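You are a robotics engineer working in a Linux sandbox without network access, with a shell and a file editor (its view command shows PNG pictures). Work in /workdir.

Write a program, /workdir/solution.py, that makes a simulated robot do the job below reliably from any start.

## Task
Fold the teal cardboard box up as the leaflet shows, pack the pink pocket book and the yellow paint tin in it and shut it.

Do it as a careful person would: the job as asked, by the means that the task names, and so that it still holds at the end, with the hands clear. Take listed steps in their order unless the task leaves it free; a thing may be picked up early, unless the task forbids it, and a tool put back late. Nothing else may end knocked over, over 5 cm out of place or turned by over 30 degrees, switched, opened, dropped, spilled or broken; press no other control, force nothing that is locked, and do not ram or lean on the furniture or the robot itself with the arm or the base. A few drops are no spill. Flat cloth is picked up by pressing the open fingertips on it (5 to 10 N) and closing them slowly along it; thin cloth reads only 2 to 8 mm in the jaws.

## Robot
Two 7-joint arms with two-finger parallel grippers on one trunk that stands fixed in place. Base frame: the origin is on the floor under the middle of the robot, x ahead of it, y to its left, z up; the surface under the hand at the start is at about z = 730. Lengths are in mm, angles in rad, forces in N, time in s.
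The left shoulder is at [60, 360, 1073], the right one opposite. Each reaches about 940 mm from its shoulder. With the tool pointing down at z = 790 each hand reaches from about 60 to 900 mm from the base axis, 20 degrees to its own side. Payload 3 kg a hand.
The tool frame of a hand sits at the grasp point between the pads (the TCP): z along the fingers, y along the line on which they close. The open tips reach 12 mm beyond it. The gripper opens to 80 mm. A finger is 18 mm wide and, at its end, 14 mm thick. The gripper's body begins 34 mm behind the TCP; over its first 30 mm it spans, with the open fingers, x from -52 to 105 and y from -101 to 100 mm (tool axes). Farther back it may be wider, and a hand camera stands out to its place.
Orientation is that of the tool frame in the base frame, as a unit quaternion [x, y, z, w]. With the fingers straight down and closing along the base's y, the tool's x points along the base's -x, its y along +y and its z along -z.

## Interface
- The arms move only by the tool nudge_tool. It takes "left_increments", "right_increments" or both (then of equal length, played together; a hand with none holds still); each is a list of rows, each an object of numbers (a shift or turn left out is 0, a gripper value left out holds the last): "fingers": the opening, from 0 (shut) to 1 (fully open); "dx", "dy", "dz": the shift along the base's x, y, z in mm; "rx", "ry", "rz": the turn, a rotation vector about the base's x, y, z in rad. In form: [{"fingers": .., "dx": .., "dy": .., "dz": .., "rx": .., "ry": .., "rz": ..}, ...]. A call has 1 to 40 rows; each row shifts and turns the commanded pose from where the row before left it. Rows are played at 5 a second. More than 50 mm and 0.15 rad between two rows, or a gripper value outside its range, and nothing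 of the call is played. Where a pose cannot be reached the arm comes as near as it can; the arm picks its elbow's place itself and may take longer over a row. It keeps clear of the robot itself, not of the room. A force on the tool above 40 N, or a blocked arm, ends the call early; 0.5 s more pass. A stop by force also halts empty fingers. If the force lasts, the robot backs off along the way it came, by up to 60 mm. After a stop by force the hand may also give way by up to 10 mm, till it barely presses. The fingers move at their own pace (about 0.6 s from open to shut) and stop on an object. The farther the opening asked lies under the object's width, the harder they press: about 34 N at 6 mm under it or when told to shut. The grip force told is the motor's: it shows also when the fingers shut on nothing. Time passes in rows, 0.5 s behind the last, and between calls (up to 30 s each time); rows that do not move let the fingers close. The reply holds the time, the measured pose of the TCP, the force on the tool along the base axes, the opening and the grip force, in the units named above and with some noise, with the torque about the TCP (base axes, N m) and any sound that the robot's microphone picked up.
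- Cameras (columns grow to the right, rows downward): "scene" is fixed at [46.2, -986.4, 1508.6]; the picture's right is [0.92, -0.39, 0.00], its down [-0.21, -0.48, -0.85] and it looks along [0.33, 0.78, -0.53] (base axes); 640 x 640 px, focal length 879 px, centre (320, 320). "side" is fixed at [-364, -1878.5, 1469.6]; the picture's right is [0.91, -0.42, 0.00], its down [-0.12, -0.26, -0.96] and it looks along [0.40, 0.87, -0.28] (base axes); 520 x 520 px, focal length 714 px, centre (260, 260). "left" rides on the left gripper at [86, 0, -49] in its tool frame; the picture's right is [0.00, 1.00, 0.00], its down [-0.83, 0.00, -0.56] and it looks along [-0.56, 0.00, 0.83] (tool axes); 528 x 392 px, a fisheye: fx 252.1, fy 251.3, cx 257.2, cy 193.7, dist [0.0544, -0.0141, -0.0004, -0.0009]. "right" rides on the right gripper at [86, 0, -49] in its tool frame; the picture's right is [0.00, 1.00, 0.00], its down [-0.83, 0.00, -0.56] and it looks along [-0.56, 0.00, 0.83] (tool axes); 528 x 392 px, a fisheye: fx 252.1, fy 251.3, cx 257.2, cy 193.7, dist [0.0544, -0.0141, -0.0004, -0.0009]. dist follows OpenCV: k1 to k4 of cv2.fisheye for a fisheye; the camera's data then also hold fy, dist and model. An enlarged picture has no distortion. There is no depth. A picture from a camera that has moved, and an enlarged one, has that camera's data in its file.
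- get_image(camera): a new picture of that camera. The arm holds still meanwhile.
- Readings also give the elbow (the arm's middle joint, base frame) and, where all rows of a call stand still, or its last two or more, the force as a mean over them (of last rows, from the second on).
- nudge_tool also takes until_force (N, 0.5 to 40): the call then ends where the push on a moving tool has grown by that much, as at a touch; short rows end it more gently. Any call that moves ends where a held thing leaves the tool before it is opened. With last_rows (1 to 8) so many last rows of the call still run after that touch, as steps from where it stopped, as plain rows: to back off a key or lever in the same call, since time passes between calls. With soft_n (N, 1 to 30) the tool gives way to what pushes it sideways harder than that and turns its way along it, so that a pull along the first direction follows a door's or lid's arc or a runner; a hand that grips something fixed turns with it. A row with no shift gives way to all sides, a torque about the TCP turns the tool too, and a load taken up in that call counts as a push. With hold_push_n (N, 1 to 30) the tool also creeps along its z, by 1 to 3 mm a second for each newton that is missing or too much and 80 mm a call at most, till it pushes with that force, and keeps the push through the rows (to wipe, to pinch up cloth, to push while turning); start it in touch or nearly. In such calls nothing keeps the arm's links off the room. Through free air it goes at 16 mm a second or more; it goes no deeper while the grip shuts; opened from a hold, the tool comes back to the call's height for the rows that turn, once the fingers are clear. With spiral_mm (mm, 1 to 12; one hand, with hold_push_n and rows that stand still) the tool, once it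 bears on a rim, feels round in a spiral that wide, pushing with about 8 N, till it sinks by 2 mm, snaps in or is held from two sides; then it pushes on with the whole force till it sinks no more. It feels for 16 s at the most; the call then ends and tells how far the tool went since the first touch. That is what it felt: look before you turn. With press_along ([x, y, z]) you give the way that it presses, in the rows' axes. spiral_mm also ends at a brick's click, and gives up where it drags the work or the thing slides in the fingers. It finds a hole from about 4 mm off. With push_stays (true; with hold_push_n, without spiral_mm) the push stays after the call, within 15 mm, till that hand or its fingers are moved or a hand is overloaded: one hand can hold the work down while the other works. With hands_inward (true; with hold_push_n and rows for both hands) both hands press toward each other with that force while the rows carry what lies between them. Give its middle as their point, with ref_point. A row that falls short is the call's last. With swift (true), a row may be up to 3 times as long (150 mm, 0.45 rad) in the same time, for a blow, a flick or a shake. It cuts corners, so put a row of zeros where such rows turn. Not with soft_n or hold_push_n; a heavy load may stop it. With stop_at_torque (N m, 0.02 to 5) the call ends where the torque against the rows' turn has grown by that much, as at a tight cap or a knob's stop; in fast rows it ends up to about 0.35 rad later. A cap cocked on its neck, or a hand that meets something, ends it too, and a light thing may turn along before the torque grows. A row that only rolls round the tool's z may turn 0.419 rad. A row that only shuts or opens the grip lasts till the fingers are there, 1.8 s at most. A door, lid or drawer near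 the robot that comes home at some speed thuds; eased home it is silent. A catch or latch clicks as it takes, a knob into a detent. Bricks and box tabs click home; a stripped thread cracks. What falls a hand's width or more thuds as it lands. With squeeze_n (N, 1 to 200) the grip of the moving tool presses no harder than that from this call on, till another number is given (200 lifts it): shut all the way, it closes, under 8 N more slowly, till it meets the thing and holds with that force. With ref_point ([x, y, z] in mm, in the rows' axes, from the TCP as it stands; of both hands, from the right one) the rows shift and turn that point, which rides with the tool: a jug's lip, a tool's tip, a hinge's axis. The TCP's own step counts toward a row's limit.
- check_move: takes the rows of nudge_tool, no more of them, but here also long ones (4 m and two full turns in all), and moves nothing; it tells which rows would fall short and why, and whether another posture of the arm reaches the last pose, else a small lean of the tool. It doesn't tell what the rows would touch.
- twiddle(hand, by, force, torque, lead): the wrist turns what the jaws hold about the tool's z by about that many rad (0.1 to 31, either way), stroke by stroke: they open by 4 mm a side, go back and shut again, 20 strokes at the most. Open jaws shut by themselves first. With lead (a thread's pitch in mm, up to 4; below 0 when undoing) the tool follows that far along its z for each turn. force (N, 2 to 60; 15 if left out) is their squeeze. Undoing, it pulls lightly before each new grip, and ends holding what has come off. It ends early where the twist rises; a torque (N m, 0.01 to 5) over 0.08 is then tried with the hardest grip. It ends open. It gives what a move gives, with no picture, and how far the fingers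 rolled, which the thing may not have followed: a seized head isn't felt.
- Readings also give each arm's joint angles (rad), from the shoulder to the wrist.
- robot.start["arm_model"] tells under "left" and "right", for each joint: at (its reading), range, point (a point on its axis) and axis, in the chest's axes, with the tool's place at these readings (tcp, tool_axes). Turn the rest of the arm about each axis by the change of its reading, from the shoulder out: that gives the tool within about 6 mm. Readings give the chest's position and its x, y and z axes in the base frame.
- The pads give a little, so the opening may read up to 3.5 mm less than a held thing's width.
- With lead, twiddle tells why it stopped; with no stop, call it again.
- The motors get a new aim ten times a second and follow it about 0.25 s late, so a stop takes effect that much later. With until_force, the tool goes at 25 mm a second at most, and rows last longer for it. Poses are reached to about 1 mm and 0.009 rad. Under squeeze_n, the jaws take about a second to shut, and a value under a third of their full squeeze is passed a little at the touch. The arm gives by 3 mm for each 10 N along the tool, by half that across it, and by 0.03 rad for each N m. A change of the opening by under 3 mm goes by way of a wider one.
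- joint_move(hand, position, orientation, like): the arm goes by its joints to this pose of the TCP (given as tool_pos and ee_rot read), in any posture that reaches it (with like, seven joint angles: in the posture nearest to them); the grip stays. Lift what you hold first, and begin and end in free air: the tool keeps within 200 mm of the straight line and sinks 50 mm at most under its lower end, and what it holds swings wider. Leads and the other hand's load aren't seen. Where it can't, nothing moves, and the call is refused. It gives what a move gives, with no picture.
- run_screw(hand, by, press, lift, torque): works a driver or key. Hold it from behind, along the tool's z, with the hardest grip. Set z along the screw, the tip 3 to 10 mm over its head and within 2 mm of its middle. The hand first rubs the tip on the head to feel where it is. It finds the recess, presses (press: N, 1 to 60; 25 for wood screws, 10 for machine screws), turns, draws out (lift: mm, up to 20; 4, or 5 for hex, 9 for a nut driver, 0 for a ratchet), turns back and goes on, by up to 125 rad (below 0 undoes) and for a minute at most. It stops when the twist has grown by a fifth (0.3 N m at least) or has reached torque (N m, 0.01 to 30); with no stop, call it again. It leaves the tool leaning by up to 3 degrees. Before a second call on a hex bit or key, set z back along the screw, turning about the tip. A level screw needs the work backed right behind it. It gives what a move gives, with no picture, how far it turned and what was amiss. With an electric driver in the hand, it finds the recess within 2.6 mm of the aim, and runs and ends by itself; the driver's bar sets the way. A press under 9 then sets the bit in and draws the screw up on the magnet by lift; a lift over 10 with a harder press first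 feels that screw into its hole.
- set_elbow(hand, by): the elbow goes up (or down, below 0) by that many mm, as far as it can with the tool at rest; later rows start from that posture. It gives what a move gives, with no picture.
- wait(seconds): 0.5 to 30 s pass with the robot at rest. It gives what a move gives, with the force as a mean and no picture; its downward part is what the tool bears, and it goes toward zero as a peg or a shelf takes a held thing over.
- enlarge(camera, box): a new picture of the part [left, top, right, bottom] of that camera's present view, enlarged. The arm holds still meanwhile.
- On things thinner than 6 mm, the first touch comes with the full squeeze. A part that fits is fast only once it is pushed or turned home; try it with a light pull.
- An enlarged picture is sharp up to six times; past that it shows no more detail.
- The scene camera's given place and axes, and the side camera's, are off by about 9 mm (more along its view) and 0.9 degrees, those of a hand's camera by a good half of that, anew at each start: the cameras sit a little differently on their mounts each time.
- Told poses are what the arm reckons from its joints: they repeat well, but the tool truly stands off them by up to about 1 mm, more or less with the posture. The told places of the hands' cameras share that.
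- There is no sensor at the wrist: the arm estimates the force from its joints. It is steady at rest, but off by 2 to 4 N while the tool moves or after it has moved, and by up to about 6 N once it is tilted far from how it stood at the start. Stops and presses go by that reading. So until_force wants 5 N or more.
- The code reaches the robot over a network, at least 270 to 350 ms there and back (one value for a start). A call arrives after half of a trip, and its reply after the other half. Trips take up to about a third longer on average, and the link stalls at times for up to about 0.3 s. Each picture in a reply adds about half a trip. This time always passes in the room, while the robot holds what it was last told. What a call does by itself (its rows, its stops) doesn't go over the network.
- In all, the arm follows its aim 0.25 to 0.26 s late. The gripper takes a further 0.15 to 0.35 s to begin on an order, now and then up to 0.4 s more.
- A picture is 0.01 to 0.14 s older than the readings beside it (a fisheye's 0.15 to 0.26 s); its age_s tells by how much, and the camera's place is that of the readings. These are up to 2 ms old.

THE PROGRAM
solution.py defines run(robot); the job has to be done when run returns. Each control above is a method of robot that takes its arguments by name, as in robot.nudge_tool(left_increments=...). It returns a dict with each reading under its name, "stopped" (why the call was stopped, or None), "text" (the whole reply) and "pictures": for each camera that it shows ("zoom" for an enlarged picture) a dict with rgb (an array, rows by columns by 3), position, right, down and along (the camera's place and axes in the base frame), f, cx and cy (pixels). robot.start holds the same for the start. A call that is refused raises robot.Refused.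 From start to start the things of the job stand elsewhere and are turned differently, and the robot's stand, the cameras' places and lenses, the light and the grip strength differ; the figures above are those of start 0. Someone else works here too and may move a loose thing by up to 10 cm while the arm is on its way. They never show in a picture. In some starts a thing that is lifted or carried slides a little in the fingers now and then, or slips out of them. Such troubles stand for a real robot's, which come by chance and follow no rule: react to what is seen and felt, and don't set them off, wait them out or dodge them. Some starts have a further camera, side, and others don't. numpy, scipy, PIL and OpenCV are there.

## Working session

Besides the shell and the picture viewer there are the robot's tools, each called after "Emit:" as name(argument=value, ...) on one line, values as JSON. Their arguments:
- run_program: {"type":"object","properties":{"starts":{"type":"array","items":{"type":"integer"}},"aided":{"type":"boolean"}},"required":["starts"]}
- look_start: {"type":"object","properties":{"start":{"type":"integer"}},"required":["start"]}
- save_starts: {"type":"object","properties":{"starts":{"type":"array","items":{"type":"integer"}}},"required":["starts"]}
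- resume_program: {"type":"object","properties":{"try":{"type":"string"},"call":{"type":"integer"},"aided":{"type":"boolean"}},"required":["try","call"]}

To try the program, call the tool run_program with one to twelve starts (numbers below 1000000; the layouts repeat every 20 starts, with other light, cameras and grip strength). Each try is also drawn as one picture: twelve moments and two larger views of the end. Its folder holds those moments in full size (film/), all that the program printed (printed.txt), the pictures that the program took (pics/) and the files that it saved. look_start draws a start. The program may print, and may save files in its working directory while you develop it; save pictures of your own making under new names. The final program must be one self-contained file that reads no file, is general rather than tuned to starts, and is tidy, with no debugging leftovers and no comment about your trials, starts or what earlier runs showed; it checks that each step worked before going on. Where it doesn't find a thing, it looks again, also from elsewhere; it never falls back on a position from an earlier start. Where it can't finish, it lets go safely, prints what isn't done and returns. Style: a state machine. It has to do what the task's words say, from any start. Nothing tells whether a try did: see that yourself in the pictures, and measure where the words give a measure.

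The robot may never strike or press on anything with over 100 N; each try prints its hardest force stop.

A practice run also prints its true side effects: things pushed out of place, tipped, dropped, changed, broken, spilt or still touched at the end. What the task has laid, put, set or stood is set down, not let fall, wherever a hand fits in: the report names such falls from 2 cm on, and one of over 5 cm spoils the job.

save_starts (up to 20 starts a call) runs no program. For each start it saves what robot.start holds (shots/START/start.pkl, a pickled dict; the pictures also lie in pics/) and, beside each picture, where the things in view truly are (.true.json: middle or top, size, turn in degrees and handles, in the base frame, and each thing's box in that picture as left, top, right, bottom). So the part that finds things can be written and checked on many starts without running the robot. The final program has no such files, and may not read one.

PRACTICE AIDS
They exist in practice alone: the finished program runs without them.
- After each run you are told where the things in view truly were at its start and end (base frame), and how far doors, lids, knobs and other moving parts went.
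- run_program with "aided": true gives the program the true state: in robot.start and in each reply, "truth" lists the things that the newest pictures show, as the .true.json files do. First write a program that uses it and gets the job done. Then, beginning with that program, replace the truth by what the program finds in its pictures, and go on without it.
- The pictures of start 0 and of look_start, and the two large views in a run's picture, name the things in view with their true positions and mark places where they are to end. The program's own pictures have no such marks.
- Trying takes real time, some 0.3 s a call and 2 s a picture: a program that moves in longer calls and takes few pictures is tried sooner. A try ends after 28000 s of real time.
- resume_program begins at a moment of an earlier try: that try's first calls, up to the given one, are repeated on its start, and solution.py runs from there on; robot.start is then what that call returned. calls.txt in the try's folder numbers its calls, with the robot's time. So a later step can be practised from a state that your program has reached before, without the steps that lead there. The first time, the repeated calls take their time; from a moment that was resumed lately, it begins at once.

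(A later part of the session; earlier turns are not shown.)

```bash
cd /workdir; cat p/h_job.py
```

```text
# ---------------------------------------------------------------- the job

class State(Enum):
    SURVEY = 'find the box'
    INSPECT = 'see how far the box is folded'
    PLACE = 'lay the box square'
    SIDE = 'fold a side wall up'
    EAR = 'fold an ear in'
    ROLL = 'fold the front wall over the ears'
    LATCH = 'press the tabs of the front wall home'
    PRISE = 'prise the rim of the lid off the table'
    BACK = 'fold the back wall up'
    OPEN = 'lay the lid open'
    WING = 'fold a wing of the lid up'
    FLAP = 'fold the flap of the lid up'
    FIND = 'pack'
    SLIDE = 'slide'
    CARRY = 'carry'
    SHUT = 'shut the lid'
    DONE = 'done'


Step = namedtuple('Step', 'state subject', defaults=((),))
ATTEMPTS = {State.SURVEY: 8, State.INSPECT: 60, State.FIND: 25, State.SLIDE: 12, State.CARRY: 8, State.PLACE: 8}
ASIDE = {State.PRISE: 154, State.BACK: 54, State.WING: 154, State.FLAP: 154, State.FIND: 54, State.SHUT: 54}
FRONT_WALL, LID = ('front', 'top', 'inner'), ('back', 'lid')
ROLLED = {'front': 89.5, 'top': 88, 'inner': 91, ('side', NEAR): 89, ('side', FAR): 89,
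          ('ear', NEAR, FRONT): 89.5, ('ear', FAR, FRONT): 89.5}
UNROLLED = [dict(zip(FRONT_WALL, (angle, curl, curl))) for angle in range(0, 61, 4) for curl in (0, 20, 40, 55)
            if angle > 36 or not curl]
SPRUNG = [(back, back / 10 + lid) for back in range(0, 55, 3) for lid in (0, 12, 30)]


def describe(step):
    return ' the '.join([step.state.value] + [part.name for part in step.subject if isinstance(part, Item)])


class Job:
    """The state machine. Each state does one step and names the next; INSPECT and FIND check the work."""

    def __init__(self, robot):
        self.arms = Arms(robot)
        self.box = self.table = None
        self.doubted = None         # the box as it was thought to lie when a close look gainsaid that
        self.outcomes = [{}]        # how the last step may have left the folds, the hoped-for way first
        self.tops = {name: [] for name in PANELS}   # how far each panel has been pushed over
        self.latched = False        # whether the tabs of the front wall have clicked and been pressed home
        self.creased = False        # whether the back wall has been seen up; it does not stay so till the lid is shut
        self.spots, self.packed = {}, set()
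        self.attempts = Counter()

    def run(self, step=Step(State.SURVEY)):
        while step.state is not State.DONE:
            self.attempts[step] += 1
            if self.attempts[step] > ATTEMPTS.get(step.state, 5):
                return self.give_up(step)
            try:
                step = getattr(self, step.state.name.lower())(*step.subject) or Step(State.INSPECT)
            except (Trouble, self.arms.robot.Refused) as trouble:
                print(f'Could not {describe(step)}: {trouble}. Looking again.')
                step = Step(State.INSPECT if self.box and step.state is not State.INSPECT else State.SURVEY)
        print('The box is folded, packed and shut.')

    def give_up(self, step):
        with suppress(Trouble, self.arms.robot.Refused):
            self.let_go(120)
        steps = [step] + ([rest for rest, done in self.checklist() if not done] if self.box else [])
        print('Not done:', '; '.join(dict.fromkeys(map(describe, steps))) + '.')

    # ---- looking and deciding

    def let_go(self, height=80):
        """Open hands that pinch, and lift both off the work; if they are hindered, part them."""
        arms = self.arms
        widths = {hand: arms.aimed(hand).width or min(80, arms.measured(hand).width + 22) for hand in (FRONT, BACK)}
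        arms.go({hand: [arms.shifted(hand, 0, width=width)] * 4
                 for hand, width in widths.items() if not arms.aimed(hand).width})
        try:
            arms.go({hand: arms.rise(hand, height) for hand in widths if arms.aimed(hand).place[2] < height - 8})
        except Trouble:
            arms.go({hand: [arms.shifted(hand, (0, 30 * hand, 10), 4)] for hand in widths})
            raise

    def stand(self, poses):
        """Bring the hands through free air to these poses, turning each wrist the way its range allows."""
        self.let_go()
        ways = {}
        for hand, pose in poses.items():
            start = self.arms.aimed(hand)
            first, last = (wrap(hand * np.degrees(np.arctan2(axes[1, 0], axes[0, 0])) - 140) + 140
                           for axes in (start.axes, pose.axes))
            between = pose._replace(place=(start.place + pose.place) / 2, axes=aim(hand * (first + last) / 2))
            ways[hand] = [between, pose] if abs(last - first) > 150 else [pose]
        self.arms.go(ways)

    def headroom(self):
        """How high the box may stand."""
        if self.box and any('back' in outcome for outcome in self.outcomes):
            return 175
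        return self.box.corners()[:, 2].max(initial=TABLE_Z + WALL_TOP) - TABLE_Z if self.box else WALL_TOP

    def overlook(self, box):
        """Pictures of the box from above its two ends, near enough not to see a raised flap edge on."""
        self.arms.frame = ROOM
        x, z = max(box['x'], 490), max(170, self.headroom() + 35)
        ys = {hand: np.clip(hand * box['y'] + 204, 60, 150) if self.tops['flap'] else 150 for hand in (RIGHT, LEFT)}
        poses = {hand: Pose(vec(x, hand * y, z), abreast(hand, 0), 80) for hand, y in ys.items()}
        if self.arms.aimed(RIGHT).place[2] > self.arms.aimed(LEFT).place[2] + 150:
            self.stand({LEFT: poses[LEFT]})
        self.stand(poses)
        return self.arms.views()

    def survey(self):
        arms = self.arms
        arms.frame = ROOM
        x = 330 + 90 * ((self.attempts[Step(State.SURVEY)] - 1) % 2)
        self.stand({hand: Pose(vec(x, 190 * hand, 350), aim(180, 12), 80) for hand in (RIGHT, LEFT)})
        views = arms.views()
        if self.box:
            yaws = self.box['yaw'] + np.arange(-60, 61, 3)
            found = [search_box(views, self.box.changed(outcome), yaws) for outcome in (self.outcomes[0], {})]
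        else:
            found = [search_box(views, ROOM, range(-180, 180, 3))]
            self.table = survey_table(views)
        if not (any(found) and self.table):
            raise Trouble('it is not in view')
        box = max((fit_box(views, box, POSE_DOUBT) for box in found if box), key=lambda fit: fit[1])[0]
        self.box = box if self.box else self.calibrate(box, views)
        for item in (BOOK, TIN):
            spots = [spot for view in views if (spot := locate(view, item, self.table))]
            self.spots[item] = max(spots, key=lambda spot: spot.whole, default=None)

    def calibrate(self, box, views):
        """Find how the cameras sit on the hands, from pictures of the flat blank taken far and near."""
        arms = self.arms
        views += self.overlook(box)
        arms.frame = box.changed({'yaw': box['yaw'] - wrap(box['yaw'], 180)})
        x = min(0, self.table.far - 120 - box['x'])
        arms.go({hand: [Pose(vec(x - 10 + 30 * hand, 90 * hand, 110), abreast(hand), 80)] for hand in (FRONT, BACK)})
        views += arms.views()
        mounts = dict(arms.mounts)
        box, share = fit_box(views, box, POSE_DOUBT, mounts, (16, 12, 7, 4, 2))
        if share < 0.7:
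            raise Trouble('the pictures of it do not agree')
        arms.mounts, self.table = mounts, survey_table(views[:4]) or self.table
        return box

    def fold_doubts(self, box):
        """The panels that may have turned in the last step, each with about how far."""
        for name, panel in PANELS.items():
            if box['front'] > 80 and name in ROLLED:
                continue
            if any(name in outcome for outcome in self.outcomes):
                yield name, 3
            elif name[0] == 'ear' and box[panel.parent] > 60 and box[name] < 30:
                yield name, 2
            elif box[name]:
                yield name, 1

    def inspect(self):
        views = self.overlook(self.box)
        hoped = self.box.changed(self.outcomes[0])
        doubt = {**POSE_DOUBT, 'back': 2} if self.creased and hoped['back'] < 15 else POSE_DOUBT
        box = fit_box(views, hoped, doubt, reaches=(18, 10, 5, 3))[0]
        box = likeliest(views, [self.box.changed({**{name: box[name] for name in doubt}, **outcome})
                                for outcome in self.outcomes])
        box, share = fit_box(views, box, {**POSE_DOUBT, **dict(self.fold_doubts(box))}, reaches=(4, 2))
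        if share < 0.3 or self.stray(views, box) > 1100:
            raise Trouble('it is not where it was')
        self.box = self.arms.frame = box
        self.outcomes = [{}]
        self.creased |= box['back'] > 42 - 8 * self.attempts[Step(State.BACK)]
        if box['back'] < 15:
            self.packed = {item for item in self.packed
                           if any((spot := locate(view, item, self.table)) and in_box(spot, box) for view in views)}
        return self.next_step()

    def stands(self, panel, least):
        """Whether the panel rests at that angle; a little less will do for one that was pushed over again."""
        return self.box[panel] > least - 6 * len(self.tops[panel][1:])

    def folds(self):
        """The folding steps in their order, each with whether the box shows it done."""
        box = self.box
        rolled, raised = box['front'] > 80, box['back'] + box['lid'] > 13
        shutting = raised and self.attempts[Step(State.SHUT)] > 0
        yield Step(State.SIDE, (NEAR,)), rolled or box['side', NEAR] > 30
        yield Step(State.SIDE, (FAR,)), rolled or box['side', FAR] > 65
        for side in (NEAR, FAR):
            begun = any(box['ear', side, end] > 30 for side in (NEAR, FAR) for end in (FRONT, BACK))
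            yield Step(State.SIDE, (side,)), rolled or self.stands(('side', side), 76 if begun else 82)
        for side, end in (FAR, FRONT), (FAR, BACK), (NEAR, BACK), (NEAR, FRONT):
            yield Step(State.EAR, (side, end)), (rolled and end == FRONT) or self.stands(('ear', side, end), 78)
        yield Step(State.ROLL), rolled
        yield Step(State.LATCH), rolled and self.latched
        yield Step(State.PRISE), raised or self.creased or box['flap'] > 15
        yield Step(State.BACK), raised or self.creased
        yield Step(State.OPEN), shutting or not raised
        for side in (NEAR, FAR):
            yield Step(State.WING, (side,)), shutting or self.stands(('wing', side), 90.5)
        yield Step(State.FLAP), shutting or self.stands('flap', 70)

    def folded(self):
        return all(done for _, done in self.folds())

    def checklist(self):
        box = self.box
        if not self.folded():
            for item, spot in self.spots.items():
                yield Step(State.FIND, (item,)), not (spot and in_the_way(item, spot, work_pose(box, self.table)))
        yield from self.folds()
        for item in (BOOK, TIN):
            yield Step(State.FIND, (item,)), item in self.packed
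        yield Step(State.SHUT), box['back'] > 74 and box['back'] + box['lid'] > 173

    def next_step(self):
        """The first step that is not done, or the laying of the box for it."""
        box, step = self.box, next((step for step, done in self.checklist() if not done), Step(State.DONE))
        if step.state is State.FIND and not self.folded() or step.state is State.OPEN or box['back'] > 15:
            return step
        lifts = step.state in (State.SIDE, State.WING) and box[(step.state.name.lower(), *step.subject)] < 15
        side, aside = step.subject[0] if lifts else 0, ASIDE.get(step.state)
        least, most = leeway(self.table, side)
        handy = least < box['x'] < most and distance(box, work_pose(box, self.table, side, aside)) < 25
        return step if handy else Step(State.PLACE, (side, aside))

    def approach(self, poses, left=38, right=34):
        """Bring the hands over the box, splayed that far, and make sure that it has not been moved meanwhile."""
        for hand in poses:
            self.arms.splay(hand, left if self.arms.arm(hand) == 'left' else right)
        self.stand(poses)
        self.confirm()

    def stray(self, views, box):
        """How much card shows beside the box. A lid that stands ajar is too near one camera to be foretold there."""
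        areas = [stray_card(view, box, self.table) for view in views]
        return min(areas) if 13 < box['back'] + box['lid'] < 150 else max(areas)

    def confirm(self):
        """Make sure that the box lies where it was seen, more leniently if the last doubt was groundless."""
        views = self.arms.views()
        box, share = fit_box(views, self.box, POSE_DOUBT, reaches=(8, 4))
        leniency = 3 if self.doubted and np.linalg.norm(self.doubted.origin - self.box.origin) < 3 else 1
        moved = max(0.2 / (share + 0.01), distance(box, self.box) / 5, self.stray(views, box) / 800) > leniency
        self.doubted = self.box if moved else None
        if moved:
            raise Trouble('the box seems to have moved')

    def expect(self, names, hoped, others):
        self.outcomes = [dict(zip(names, np.atleast_1d(angles))) for angles in [hoped, *others]]

    def top(self, panel, usual, rest):
        """How far to push a panel over for it to rest at that angle; farther if it fell short before."""
        short, tops = rest - self.box[panel], self.tops[panel]
        tops.append(min(tops[-1] + short / SPRING_BACK, usual + 8) if tops and short < 20 else usual)
        self.expect([panel], rest, range(-6, 106, 6))
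        return tops[-1]

    # ---- folding

    def place(self, side, aside):
        arms, box, goal = self.arms, self.box, work_pose(self.box, self.table, side, aside)
        first, second, twist = (42, 238, 12) if box['front'] > 15 else (-106, 170, 0)
        tips = {FRONT: (Tip(aim(180), AJAR), first), BACK: (Tip(turn(Z, twist) @ abreast(BACK, 8), AJAR), second)}
        self.approach({hand: tip.at((0, y, 80)) for hand, (tip, y) in tips.items()}, 30, 34)
        arms.go({hand: tip.land((0, y, CARD), 4) for hand, (tip, y) in tips.items()})
        shift, angle = box.from_base(goal.origin), box.mirror * (goal['yaw'] - box['yaw'])
        shift += np.clip(shift, -SLACK, SLACK) * X
        arms.go({hand: dragging(arms.aimed(hand), shift / CLING, angle / CLING) for hand in tips})
        self.box = goal

    def crease(self, panel, *splays, **manner):
        """Hold the box down, and raise the panel if it lies flat. Gives its crease and its angle."""
        crease = Crease(self.arms, panel)
        self.approach(crease.hover(), *splays)
        crease.hold()
        if self.box[panel] > 15:
            return crease, self.box[panel]
        self.expect([panel], 0, range(6, 50, 6))
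        if not crease.pick(**manner) and panel != 'front':
            raise Trouble('the finger slid off its edge')
        return crease, 24

    def side(self, side):
        panel = 'side', side
        if self.box[panel] > 15 and self.box['side', -side] > 65:
            crease = Crease(self.arms, panel)
            self.approach({**crease.hover(), -crease.hand: wall_grip(-crease.hand, -side, 62, 32)})
            grip_wall(self.arms, -crease.hand, -side)
            self.arms.go({-crease.hand: [self.arms.shifted(-crease.hand, -4 * Z, 2)]})
            crease.fold(self.box[panel], self.top(panel, 153, 86), 10)
        else:
            crease, start = self.crease(panel)
            self.expect([panel], 46 if side == NEAR else 76, range(0, 90, 6))
            crease.fold(start, *((96, 0) if side == NEAR else (140, 8)))

    def ear(self, side, end):
        poses = {end: ear_finger(side, end, -15, 62, 8), -end: wall_grip(-end, side, 62, 32)}
        self.approach(poses, 35 + 3 * side, 35 - 5 * side)
        grip_wall(self.arms, -end, side)
        fold_ear(self.arms, side, end, self.top(('ear', side, end), 155, 86))

    def roll(self):
        crease, _ = self.crease('front', 30, 25, top=45, preloads=(3.5, 6))
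        self.outcomes = [ROLLED] + UNROLLED
        arms, curl = self.arms, self.box['top'] + self.box['inner']
        arms.clicks, self.latched = 0, False
        if curl < 70:
            curl_front(arms, crease, self.box['front'])
        else:
            recurl_front(arms, self.box['front'], curl)
        arms.go({BACK: arms.rise(BACK, 75) + [arms.shifted(BACK, (120, 30, 70))]})
        pinch_front(arms)

    def latch(self):
        self.approach({FRONT: Tip(aim(180), 1).at((0, -73, 90))}, 30, 25)
        self.outcomes = [ROLLED] + UNROLLED
        if not self.arms.clicks:
            self.arms.go({FRONT: [pad(-51, 65, 33, 4, 0)] * 3})
            pinch_front(self.arms)
        latch_front(self.arms)
        self.latched = self.arms.clicks > 0

    def prise(self):
        self.crease('flap', 30, 38)
        self.expect(['flap'], 20, range(0, 50, 6))

    def steady(self, hover, splays=(26, 31)):
        """Bring the BACK hand to that pose, and hold the box by the top of its front wall with the other."""
        brace = Tip(abreast(FRONT, 18), 78, MIDDLE)
        self.approach({FRONT: brace.at((96, -80, 85)), BACK: hover}, *splays[::self.box.mirror])
        self.arms.go({FRONT: brace.land((96, -75.2, WALL_TOP + 1), 7)})

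    def back(self):
        self.steady(rim_finger(0, 238, height=60))
        self.expect(LID, (40.5, 4), SPRUNG)
        raise_back(self.arms, self.box['flap'])

    def open(self):
        back, lid = self.box['back'], self.box['lid']
        self.steady(lid_presser(back + 18, lid, 60))
        self.expect(LID, (2.5, 3), SPRUNG)
        lay_lid(self.arms, back, lid)

    def wing(self, side):
        crease, start = self.crease(('wing', side), 37, 31)
        crease.fold(start, self.top(('wing', side), 163, 94), 6)

    def flap(self):
        crease, start = self.crease('flap', 30, 38)
        crease.tip = Tip(aim(180, 6, 6), AJAR).flank(-Y)
        crease.fold(start, self.top('flap', 135, 78), 6)

    def shut(self):
        hover = wing_grip(0, 26, 74) if self.box['back'] < 15 else Pose(vec(18, 290, 210), abreast(BACK, 0), 30)
        self.steady(hover, (35, 33))
        self.expect(LID, (88, 93), [(back, lid) for back in range(0, 91, 4) for lid in (0, 45)]
                    + [(back, lid) for back in (55, 70, 88) for lid in range(30, 91, 3)])
        if self.box['back'] < 15:
            lift_lid(self.arms)
        swing_lid(self.arms)
        tuck_flap(self.arms)

    # ---- packing

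    def neighbour(self, item):
        """Points that cover the other item."""
        other = TIN if item is BOOK else BOOK
        return footprint(other, self.spots[other]) if self.spots[other] else np.empty((0, 3))

    def sight(self, item):
        """Look for the item with the left hand's camera, noting the other item too if it shows."""
        view = self.arms.view(LEFT)
        for thing in (BOOK, TIN):
            spot = locate(view, thing, self.table)
            if spot and np.isfinite(self.box.cast(spot.place + 10 * Z, -Z[None])[0]):
                spot = locate(view, thing, self.table, CARD)
            if thing is item or spot and spot.whole:
                self.spots[thing] = spot
        return self.spots[item]

    def search(self, item):
        """Look down from over the place where the item was last seen, then from over the rest of the table."""
        arms, table, spot = self.arms, self.table, self.spots[item]
        if arms.frame is not ROOM:
            arms.frame = ROOM
            arms.splay(LEFT, -5)
            self.stand({RIGHT: Pose(vec(330, -225, 400), aim(180, 12), 80)})
        places = [(table.near + x, y) for x in (150, 330) for y in (table.left, 150, -50)]
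        for attempt in range(9):
            x, y = spot.place[:2] if spot else places[attempt % len(places)]
            place = vec(max(x, 440), min(y + 60, table.left - 170), self.headroom() + 100)
            self.stand({LEFT: Pose(place + attempt % 3 * vec(35, -10, 15), SIDEWAYS, 80)})
            spot = self.sight(item)
            if spot and spot.whole:
                return spot
        raise Trouble('it is not in view')

    def find(self, item):
        spot = self.search(item)
        if not self.folded():
            return in_the_way(item, spot, work_pose(self.box, self.table)) and Step(State.SLIDE, (item,))
        if in_slot(item, spot, self.box):
            self.packed.add(item)
            return TIN not in self.packed and Step(State.FIND, (TIN,))
        near = in_box(spot, self.box) and not askew(spot, self.box)
        handy = graspable(item, spot, self.box, self.table, self.neighbour(item))
        return Step(State.CARRY if handy and not near else State.SLIDE, (item,))

    def close_in(self, item, tip):
        """Hover over the item and measure it from there. Gives None if it has been moved meanwhile."""
        before = self.spots[item]
        self.stand({LEFT: tip.at(ROOM.from_base(before.place) + 66 * Z, width=80)})
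        spot = self.sight(item)
        if spot and not spot.whole and self.attempts[Step(State.FIND, (item,))] > 3:
            spot = before if gap(spot.place[None], footprint(item, before, -12)) < 8 else None
        stayed = spot and spot.whole and np.linalg.norm(spot.place - before.place) < 12
        return spot if stayed and abs(wrap(spot.yaw - before.yaw, 180)) < 8 else None

    def slide(self, item):
        arms, box, place = self.arms, self.box, self.spots[item].place
        lean, off_wall = np.interp(reach(place), (220, 310), (20, 4)), np.clip(place[1] + 70 - self.table.left, 0, 21)
        tip = Tip(aim(270, lean), AJAR, MIDDLE - off_wall * X).flank(X)
        if spot := self.close_in(item, tip):
            if in_box(spot, box) and self.folded():
                goal = berth(box, (LANDINGS if askew(spot, box) else SLOTS)[item])
            else:
                box = box if self.folded() else work_pose(box, self.table)
                goal = free_spot(item, spot, box, self.table, self.neighbour(item))
            arms.go({LEFT: tip.land(ROOM.from_base(spot.place) + item.height * Z, 4)})
            self.spots[item] = goal
            arms.go({LEFT: dragging(arms.aimed(LEFT), (goal.place - spot.place) / CLING)})
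        return Step(State.FIND, (item,))

    def carry(self, item):
        arms, spot = self.arms, self.spots[item]
        camera = bearing(spot.place, spot.yaw)
        if spot := self.close_in(item, Tip(aim(camera), 0)):
            tip = Tip(aim(camera + wrap(spot.yaw - camera, 180)), 0)
            place, opening = ROOM.from_base(spot.place), item.width + 16
            grip, lifted = place + GRIP_HEIGHT * Z, vec(*place[:2], CARRY_HEIGHT + GRIP_HEIGHT)
            if arms.go({LEFT: [tip.at(grip, 5, opening)]}, until_force=10):
                raise Trouble('a finger came down on something')
            arms.go({LEFT: [tip.at(grip)] * 4})
            if not holds(arms, LEFT, item):
                raise Trouble('it is not between the fingers')
            try:
                arms.go({LEFT: [tip.at(lifted, 12)]})
                self.stow(item)
            except Trouble:
                if holds(arms, LEFT, item):
                    arms.go({LEFT: arms.rise(LEFT, lifted[2] + TIP) + [tip.at(lifted, 25)]})
                    set_down(arms, LEFT, item, tip, place)
                raise
        return Step(State.FIND, (item,))

    def stow(self, item):
        """Set the held item down in the box, and push it on to its place if the fingers had no room there."""
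        arms, box = self.arms, self.box
        tip = Tip(aim(180 + wrap(box['yaw'], 180)), 0)

        def inside(y, height=0):
            return ROOM.from_base(berth(box, y).place) + height * Z

        if holds(arms, LEFT, item):
            arms.go({LEFT: [tip.at(inside(LANDINGS[item], CARRY_HEIGHT + GRIP_HEIGHT - CARD), 25)]})
        if not holds(arms, LEFT, item):
            raise Trouble('it slipped out of the fingers')
        self.confirm()
        set_down(arms, LEFT, item, tip, inside(LANDINGS[item]))
        self.spots[item] = berth(box, SLOTS[item])
        if LANDINGS[item] != SLOTS[item]:
            tip, behind = Tip(tip.axes, AJAR).flank(-box.axes[:, 1]), LANDINGS[item] + item.width / 2 + 8
            arms.go({LEFT: [tip.at(inside(behind, 50), 10), tip.at(inside(behind, GRIP_HEIGHT), 8),
                            tip.at(inside(SLOTS[item] + item.width / 2, GRIP_HEIGHT), 3),
                            tip.at(inside(behind, GRIP_HEIGHT), 10)]})


def run(robot):
    Job(robot).run()
```

```bash
cd /workdir; ls runs | tail -15; ls runs/096_start2011 runs/096_start2011/film; cat runs/096_start2011/printed.txt; ls runs/096_start2011/pics | tail -12; cat p/f_fold.py
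```

```text
092_start113
092_start114
093_start109
094_start109
095_start106
096_start2001
096_start2002
096_start2004
096_start2005
096_start2007
096_start2008
096_start2009
096_start2011
096_start2016
096_start2017
runs/096_start2011:
calls.txt
film
film.png
pics
printed.txt
solution.py

runs/096_start2011/film:
00_0s.png
01_28s.png
02_53s.png
03_81s.png
04_112s.png
05_147s.png
06_181s.png
07_226s.png
08_290s.png
09_366s.png
10_458s.png
11_545s.png
Could not fold the back wall up: stopped in row 4 (left hand): the force on the tool passed its limit at 49 N (the readings are from after the stop); the commanded pose is now the measured one. Looking again.
Could not fold the back wall up: stopped in row 3 (left hand): the force on the tool passed its limit at 40 N (the readings are from after the stop); the commanded pose is now the measured one. Looking again.
Could not fold the back wall up: stopped in row 3 (left hand): the force on the tool passed its limit at 40 N (the readings are from after the stop); the commanded pose is now the measured one. Looking again.
Could not fold the back wall up: stopped in row 3 (left hand): the force on the tool passed its limit at 40 N (the readings are from after the stop); the commanded pose is now the measured one. Looking again.
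Could not fold the back wall up: stopped in row 4 (left hand): the force on the tool passed its limit at 47 N (the readings are from after the stop); the commanded pose is now the measured one. Looking again.
Not done: fold the back wall up; fold a wing of the lid up; fold the flap of the lid up; pack the pocket book; pack the paint tin; shut the lid.
283_right.json
283_right.png
284_left.json
284_left.png
287_right.json
287_right.png
288_left.json
288_left.png
298_right.json
298_right.png
299_left.json
299_left.png


# ---------------------------------------------------------------- folding

SIDE_X, WALL_Y, WALL_TOP = 81.5, 76.7, 51
SPRING_BACK = 0.62      # share of a crease's turn that stays
PRESSER = Tip(abreast(BACK, 3), 50, MIDDLE)

Lift = namedtuple('Lift', 'hand hinge length axes holder hold_at')
LIFTS = {
    ('side', NEAR): Lift(FRONT, (-SIDE_X, -28), 48, abreast(FRONT, 12, 5), Tip(abreast(BACK), 36), (46, 28)),
    ('side', FAR): Lift(BACK, (SIDE_X, 28), 48, abreast(BACK, 12, -5), Tip(abreast(FRONT), 36), (-46, -28)),
    'front': Lift(FRONT, (-42, -WALL_Y), 103.4, aim(180, -6, 4), Tip(aim(0, 6), 78), (14, 75)),
    ('wing', NEAR): Lift(BACK, (-77.5, 236), 39.5, abreast(BACK, 14, 5), Tip(abreast(FRONT, 12), 20), (55, 140)),
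    ('wing', FAR): Lift(FRONT, (77.5, 182), 39.5, abreast(FRONT, 10, -6), Tip(abreast(BACK, 14), 40), (-10, 255)),
    'flap': Lift(BACK, (30, 267.6), 40, aim(180, 6, -4), Tip(abreast(FRONT, 12), 40), (-10, 138)),
}


class Crease:
    """A panel that turns up from the table, and the hand that works it with the outside of a finger."""

    def __init__(self, arms, panel):
        self.arms, self.lift = arms, LIFTS[panel]
        self.hand, self.length = self.lift.hand, self.lift.length
        self.hinge, self.outward = vec(*self.lift.hinge, 0), -PANELS[panel].normals[0]
        self.tip = Tip(self.lift.axes, AJAR).flank(-self.outward)

    def at(self, out, up, step=FAST):
        return self.tip.at(self.hinge + out * self.outward + up * Z, step)

    def behind(self, angle, preload=0, step=FAST):
        """The finger holding the panel at that angle: against its rim, or on its face once past upright."""
        reach, overlap = (self.length - preload, 9) if angle < 87 else (self.length - 9, 0)
        up = reach * sin(angle) + CARD / 2 * (1 - cos(angle)) - overlap
        return self.at(reach * cos(angle) + CARD / 2 * sin(angle), max(2.5, up), step)

    def hover(self):
        return {self.hand: self.at(self.length + 5, 62), -self.hand: self.lift.holder.at((*self.lift.hold_at, 70))}

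    def hold(self):
        """Press the card down, drawing toward the working hand and against the arm's creep from its shoulder."""
        tip, place = self.lift.holder, vec(*self.lift.hold_at, CARD)
        pressed = place + vec(-3.3, -2.3 * self.hand, -12) + 2 * self.outward
        self.arms.go({-self.hand: tip.land(place, 2) + [tip.at(pressed, 1.5)]})

    def pick(self, top=50, preloads=(5, 5)):
        """Raise the flat panel by pressing on its cut edge and drawing the finger up along its arc."""
        arms, hand, length = self.arms, self.hand, self.length
        arms.go({hand: self.tip.land(self.hinge + (length + 5) * self.outward, 2)})
        self.hinge[2] = arms.touch(hand, self.tip)[2]
        climb = max(0, 0.3 * (arms.frame.axes @ self.outward)[0])
        arms.go({hand: [self.at(length + 5, -0.2), self.at(length, -0.2, 2),
                        self.at(length - preloads[0], -0.2 - climb * preloads[0], 1.5)]})
        rim = (arms.touch(hand, self.tip) - self.hinge) @ self.outward
        self.hinge += (rim + 1 - length) * self.outward

        def arc(angle, preload):
            reach = length - preload
            return self.at(reach * cos(angle) + CARD / 2 * sin(angle) - 1,
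                           reach * sin(angle) + CARD / 2 * (1 - cos(angle)) - climb * preload * cos(angle))

        arms.go({hand: [arc(angle, np.interp(angle, (2, top), preloads)) for angle in np.linspace(2, top, 13)]})
        lifted = (arms.measured(hand).place - arms.aimed(hand).place) @ self.outward > 1.3
        arms.go({hand: [arc(top * share, preloads[0] / 2) for share in (0.85, 0.7, 0.55)]
                 + [self.at(length + out, length * 0.35) for out in (1, 4)]})
        return lifted

    def fold(self, start, top, dwell):
        """Push the raised panel over to the top angle, let the crease set, and ease off."""
        start = max(14, 0.75 * start)
        self.arms.go({self.hand: [self.behind(start, -7), self.behind(start, 0, 3)]
                      + [self.behind(angle, np.interp(angle, (30, 75), (4, 0))) for angle in np.arange(start, top, 7)]
                      + [self.behind(top)]})
        if dwell:
            self.arms.wait(dwell)
        free = 0.42 * top - 8
        self.arms.go({self.hand: [self.behind(angle) for angle in np.linspace(top - 10, free, 8)]
                      + [self.at(self.length * cos(free) + 3, self.length + 14)]})


def wall_grip(hand, side, height, width, step=FAST):
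    tip = Tip(abreast(hand, 12, 3 * side), width)
    return tip.at((side * (SIDE_X + 0.05 * height), 46 * hand, height), step)


def grip_wall(arms, hand, side):
    arms.go({hand: [wall_grip(hand, side, 16, 32, 15)] + [wall_grip(hand, side, 16, 0)] * 4})
    if not 0.5 < arms.measured(hand).width < 6:
        raise Trouble('the side wall is not between the fingers')


def ear_finger(side, end, angle, height=30, gap=0, step=FAST):
    along, across = vec(-side * sin(angle), end * cos(angle), 0), vec(side * cos(angle), end * sin(angle), 0)
    gap += CARD / 2 + 17 * abs(cos(angle)) + 9 * abs(sin(angle))
    tip = Tip(abreast(end, 12, 6) if side == NEAR else abreast(end, 8), AJAR, MIDDLE)
    return tip.at(vec(83 * side, 73 * end, height) + 40 * along + gap * across, step)


def fold_ear(arms, side, end, top):
    def sweep(first, last, count):
        return [ear_finger(side, end, angle) for angle in np.linspace(first, last, count)]

    arms.go({end: [ear_finger(side, end, -15, 30, 8, 12)] + sweep(-10, 90, 9) + sweep(100, top, 7)
             + sweep(top, top, 14) + sweep(top - 15, 70, 6) + [ear_finger(side, end, 70, 62)]})


def pad(y, z, width, roll=0, lean=-6, step=FAST):
    """The hand astride the front wall, placed by the pad of the finger that ends up inside the box."""
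    return Tip(aim(180, lean, roll), width).flank(Y, 0).at((LIFTS['front'].hinge[0], y, z), step)


def inner_wall(curl, reach):
    """The y and z of a point on the front wall's inner part, when the wall stands and is curled by that angle."""
    parts = (6.7, curl / 2), (reach, curl), (CARD / 2, curl - 90)
    return vec(-WALL_Y, WALL_TOP - CARD / 2) + sum(length * vec(sin(angle), cos(angle)) for length, angle in parts)


def curl_front(arms, crease, start):
    """Stand the front wall up, and lead its inner part over the ears."""
    def rising(angle, preload, step=FAST):
        reach = crease.length - preload
        y = crease.hinge[1] - reach * cos(angle) - CARD / 2 * sin(angle)
        return pad(y - 14, max(3, reach * sin(angle) - 11), 52, step=step)

    start = np.clip(start - 4, 10, 60)
    arms.go({FRONT: [rising(start, -10)] * 4 + [rising(start, 0, 4)]
             + [rising(angle, np.interp(angle, (10, 60), (1, 4))) for angle in np.arange(start + 4, 91, 5)]})
    arms.go({FRONT: [pad(*(inner_wall(curl, 40) - (14, 0)), 52) for curl in range(20, 91, 10)]
             + [pad(*inner_wall(curl, 34), width, step=4)
                for curl, width in ((105, 54), (120, 48), (135, 38), (150, 28))]})


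def recurl_front(arms, wall, start):
    """Stand up a front wall that is curled already with the outer finger, and lead it on with the inner one."""
    def astride(y, z, width, roll, step=FAST):
        return pad(y + width * cos(roll), z + width * sin(roll), width, -roll, step=step)

    def curling(curl, gap=0):
        y, z = inner_wall(curl, 34) + (0, gap)
        span = vec(y + 78.5, max(0, z - 40))
        return -78.5, min(z, 40), np.linalg.norm(span), np.degrees(np.arctan2(span[1], span[0]))

    def rising(angle, height=0, step=4):
        return astride(-78.5 - 48 * cos(angle), 48 * sin(angle) - 8 + height, 80, curling(start, 5)[3], step)

    arms.go({FRONT: [rising(wall - 12, 50, FAST), rising(wall - 12, 0, 12)]
             + [rising(angle) for angle in np.linspace(wall - 6, 90, 8)]})
    y, z, width, roll = curling(start, 5)
    arms.go({FRONT: [astride(y, z, between, roll) for between in [*np.linspace(76, width, 10), width, width]]})
    arms.go({FRONT: [astride(*curling(curl), 2) for curl in np.linspace(start + 10, 150, 3)]})


def pinch_front(arms):
    """Close the front wall's two parts on the ears, and push them down till the tabs click."""
    arms.go({FRONT: [pad(-51, min(16, arms.aimed(FRONT).place[2] - TIP), 33, 4, 0, 3), pad(-52, 7, 33, 8, 0, 3)]})
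    for width, roll, height in (25, 7.5, 8), (19, 5, 11), (13, 2, 14):
        arms.go({FRONT: [pad(-78 + width - 18 * sin(roll), height, width, roll, 0, 2)] * 2})
    for _ in range(3):
        arms.go({FRONT: [pad(-73.2, 16, 0, 0, 0, 3)] * 4})
        closed = arms.measured(FRONT).width < 20
        for height, roll in (8, 4), (6, 7), (4, 9):
            if closed and not arms.clicks and arms.force(FRONT)[2] < 24:
                arms.go({FRONT: [pad(-73.2 - 9 * sin(roll), height, 0, roll, 0, 1)] * 3})
        if arms.clicks or not closed:
            break
        arms.go({FRONT: [arms.shifted(FRONT, 3 * Z, 2, 14)] * 3 + [pad(-66.2, 16, 14, 0, 0, 3)]})
    arms.go({FRONT: [arms.shifted(FRONT, lift * Z, 2, arms.measured(FRONT).width + wider)
                     for lift, wider in ((3, 6), (3, 6), (4, 16), (6, 30), (8, 50), (10, 50))]})
    arms.go({FRONT: arms.rise(FRONT, 80) + [pad(-130, 125, 60, 20, 0)]})
    if not closed:
        raise Trouble('its inner part has caught')


def latch_front(arms):
    """Press the doubled wall down till its tabs click into the floor."""
    tip = Tip(aim(180), 1)
    arms.go({FRONT: [tip.at((0, -73, 75))] + tip.land((0, -73, WALL_TOP), 0) + [tip.at((0, -73, 43), 1)] * 3})


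def rim_finger(angle, reach, step=FAST, height=0):
    """The fingers behind the rim of the outstretched lid, when it has risen by that angle."""
    place = -10, WALL_Y + reach * cos(angle), max(3, reach * sin(angle) - 10) + height
    return Tip(abreast(BACK, np.interp(angle, (0, 30, 70, 105), (2, 10, 10, 24)), 8), 12, NOSE).at(place, step)


def raise_back(arms, flap):
    """Lead the lid over by its rim till the back wall stands against the ears, and let it spring back."""
    reach = np.hypot(191 + 40 * cos(flap), 40 * sin(flap))
    arms.go({BACK: [rim_finger(0, 238, height=10), rim_finger(0, 238, 3), rim_finger(3, reach + 1, 3)]
             + [rim_finger(angle, reach - np.interp(angle, (3, 6, 30, 90), (0, 8, 4, -2)))
                for angle in [*range(4, 10), *range(10, 107, 3)]]})
    arms.wait(2)
    arms.go({BACK: [rim_finger(angle, reach + 2) for angle in range(102, 37, -4)]
             + [rim_finger(38, 255), rim_finger(38, 255, height=65)]})


def lid_presser(back, lid, height=CARD, step=FAST):
    """The fingers over the inside of the lid's far end, at these angles of the back wall and the lid."""
    return PRESSER.at((0, WALL_Y + 48 * cos(back) + 132 * cos(back + lid),
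                       48 * sin(back) + 132 * sin(back + lid) + height), step)


def lay_lid(arms, back, lid):
    """Press the lid down on the table, first at its far end and then by the back wall."""
    arms.go({BACK: [lid_presser(back + 18, lid)]
             + [lid_presser(share * back, share * lid, 8, 10) for share in np.linspace(1, 0, 12)]
             + [lid_presser(0, 0, 45, 10)] + PRESSER.land((0, 137, CARD), 4)})
    arms.wait(10)


def wing_grip(angle, width, height=31, step=FAST):
    """The hand at the near wing, when the lid and the back wall have risen by that angle."""
    place = -76, WALL_Y + 153 * cos(angle) - height * sin(angle), \
        CARD / 2 + (153 + angle / 30) * sin(angle) + height * cos(angle)
    return Tip(aim(90, 3, -0.55 * angle), width, 3 * Z).at(place, step)


def lift_lid(arms):
    """Pull the flat lid up by its near wing, so that it stays off the table."""
    arms.go({BACK: [wing_grip(0, 26, step=15)] + [wing_grip(0, 0)] * 5}, squeeze_n=15)
    arms.go({BACK: [wing_grip(angle, 0) for angle in [*np.linspace(3, 62, 16), *np.linspace(56, 32, 5)]]
             + [wing_grip(32, 26)] * 4 + [wing_grip(32, 26, 79, 15)]})


def lid_finger(slope, reach, depth=0, step=FAST, lean=10, width=50, x=0):
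    """The fingers on the outside of the lid, that far from its hinge, when the back wall stands."""
    place = x, WALL_Y - reach * cos(slope) + CARD / 2 * sin(slope), \
        WALL_TOP - CARD / 2 + reach * sin(slope) + CARD / 2 * cos(slope) - depth
    return Tip(abreast(BACK, lean), width, NOSE).at(place, step)


def swing_lid(arms):
    """Push the raised lid from behind till the back wall stands and the lid slopes over the box."""
    tip = Tip(abreast(BACK, 3), 30, NOSE)

    def rising(angle, gap=0, step=FAST):
        return tip.at((18, WALL_Y + (192.4 + gap) * cos(angle), 191 * sin(angle) - 12.5), step)

    arms.go({BACK: [tip.at((18, 290, 150)), rising(14, 12), rising(14, 0, 5)]
             + [rising(angle) for angle in np.linspace(17, 90, 20)]
             + [lid_finger(slope, np.interp(slope, (42, 66), (80, 134)), lean=14, width=30, x=18)
                for slope in np.linspace(86, 42, 14)]
             + [lid_finger(38, 45, 1, 8)]}, squeeze_n=200)


def tuck_flap(arms):
    """Lower the lid with one hand while the other bends the flap in past the front wall."""
    def nose(y, z, step=FAST):
        return Tip(abreast(FRONT, 10), 44, NOSE).at((0, y, z), step)

    arms.go({FRONT: [arms.shifted(FRONT, 12 * Z, 4), arms.shifted(FRONT, (0, -50, 14), 30)]})
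    arms.go({BACK: [lid_finger(slope, 45, 1.5, 2) for slope in (32, 26, 21)], FRONT: [nose(-115, 64)]})
    arms.go({FRONT: [nose(-95, 64)] + [nose(y, z, 3) for y, z in ((-86, 63), (-78, 59), (-70, 56.5), (-64, 56))]})
    arms.go({BACK: [lid_finger(14, 45, 3, 1.5), lid_finger(10, 45, 3.5, 1.5)]})
    arms.go({FRONT: [nose(-72, 56, 3), nose(-90, 60, 20)]})
    arms.go({BACK: [lid_finger(5, 45, 4, 1.5), lid_finger(0, 45, 4, 1.5)]})
    arms.go({FRONT: [nose(-80, 75), nose(-48, 70), nose(-48, 50, 3)]})
    arms.wait(15)
    arms.go({BACK: [arms.shifted(BACK, 12 * Z, 2), arms.shifted(BACK, (0, 50, 60))]})
    arms.go({FRONT: [arms.shifted(FRONT, 24 * Z, 2)]})
```

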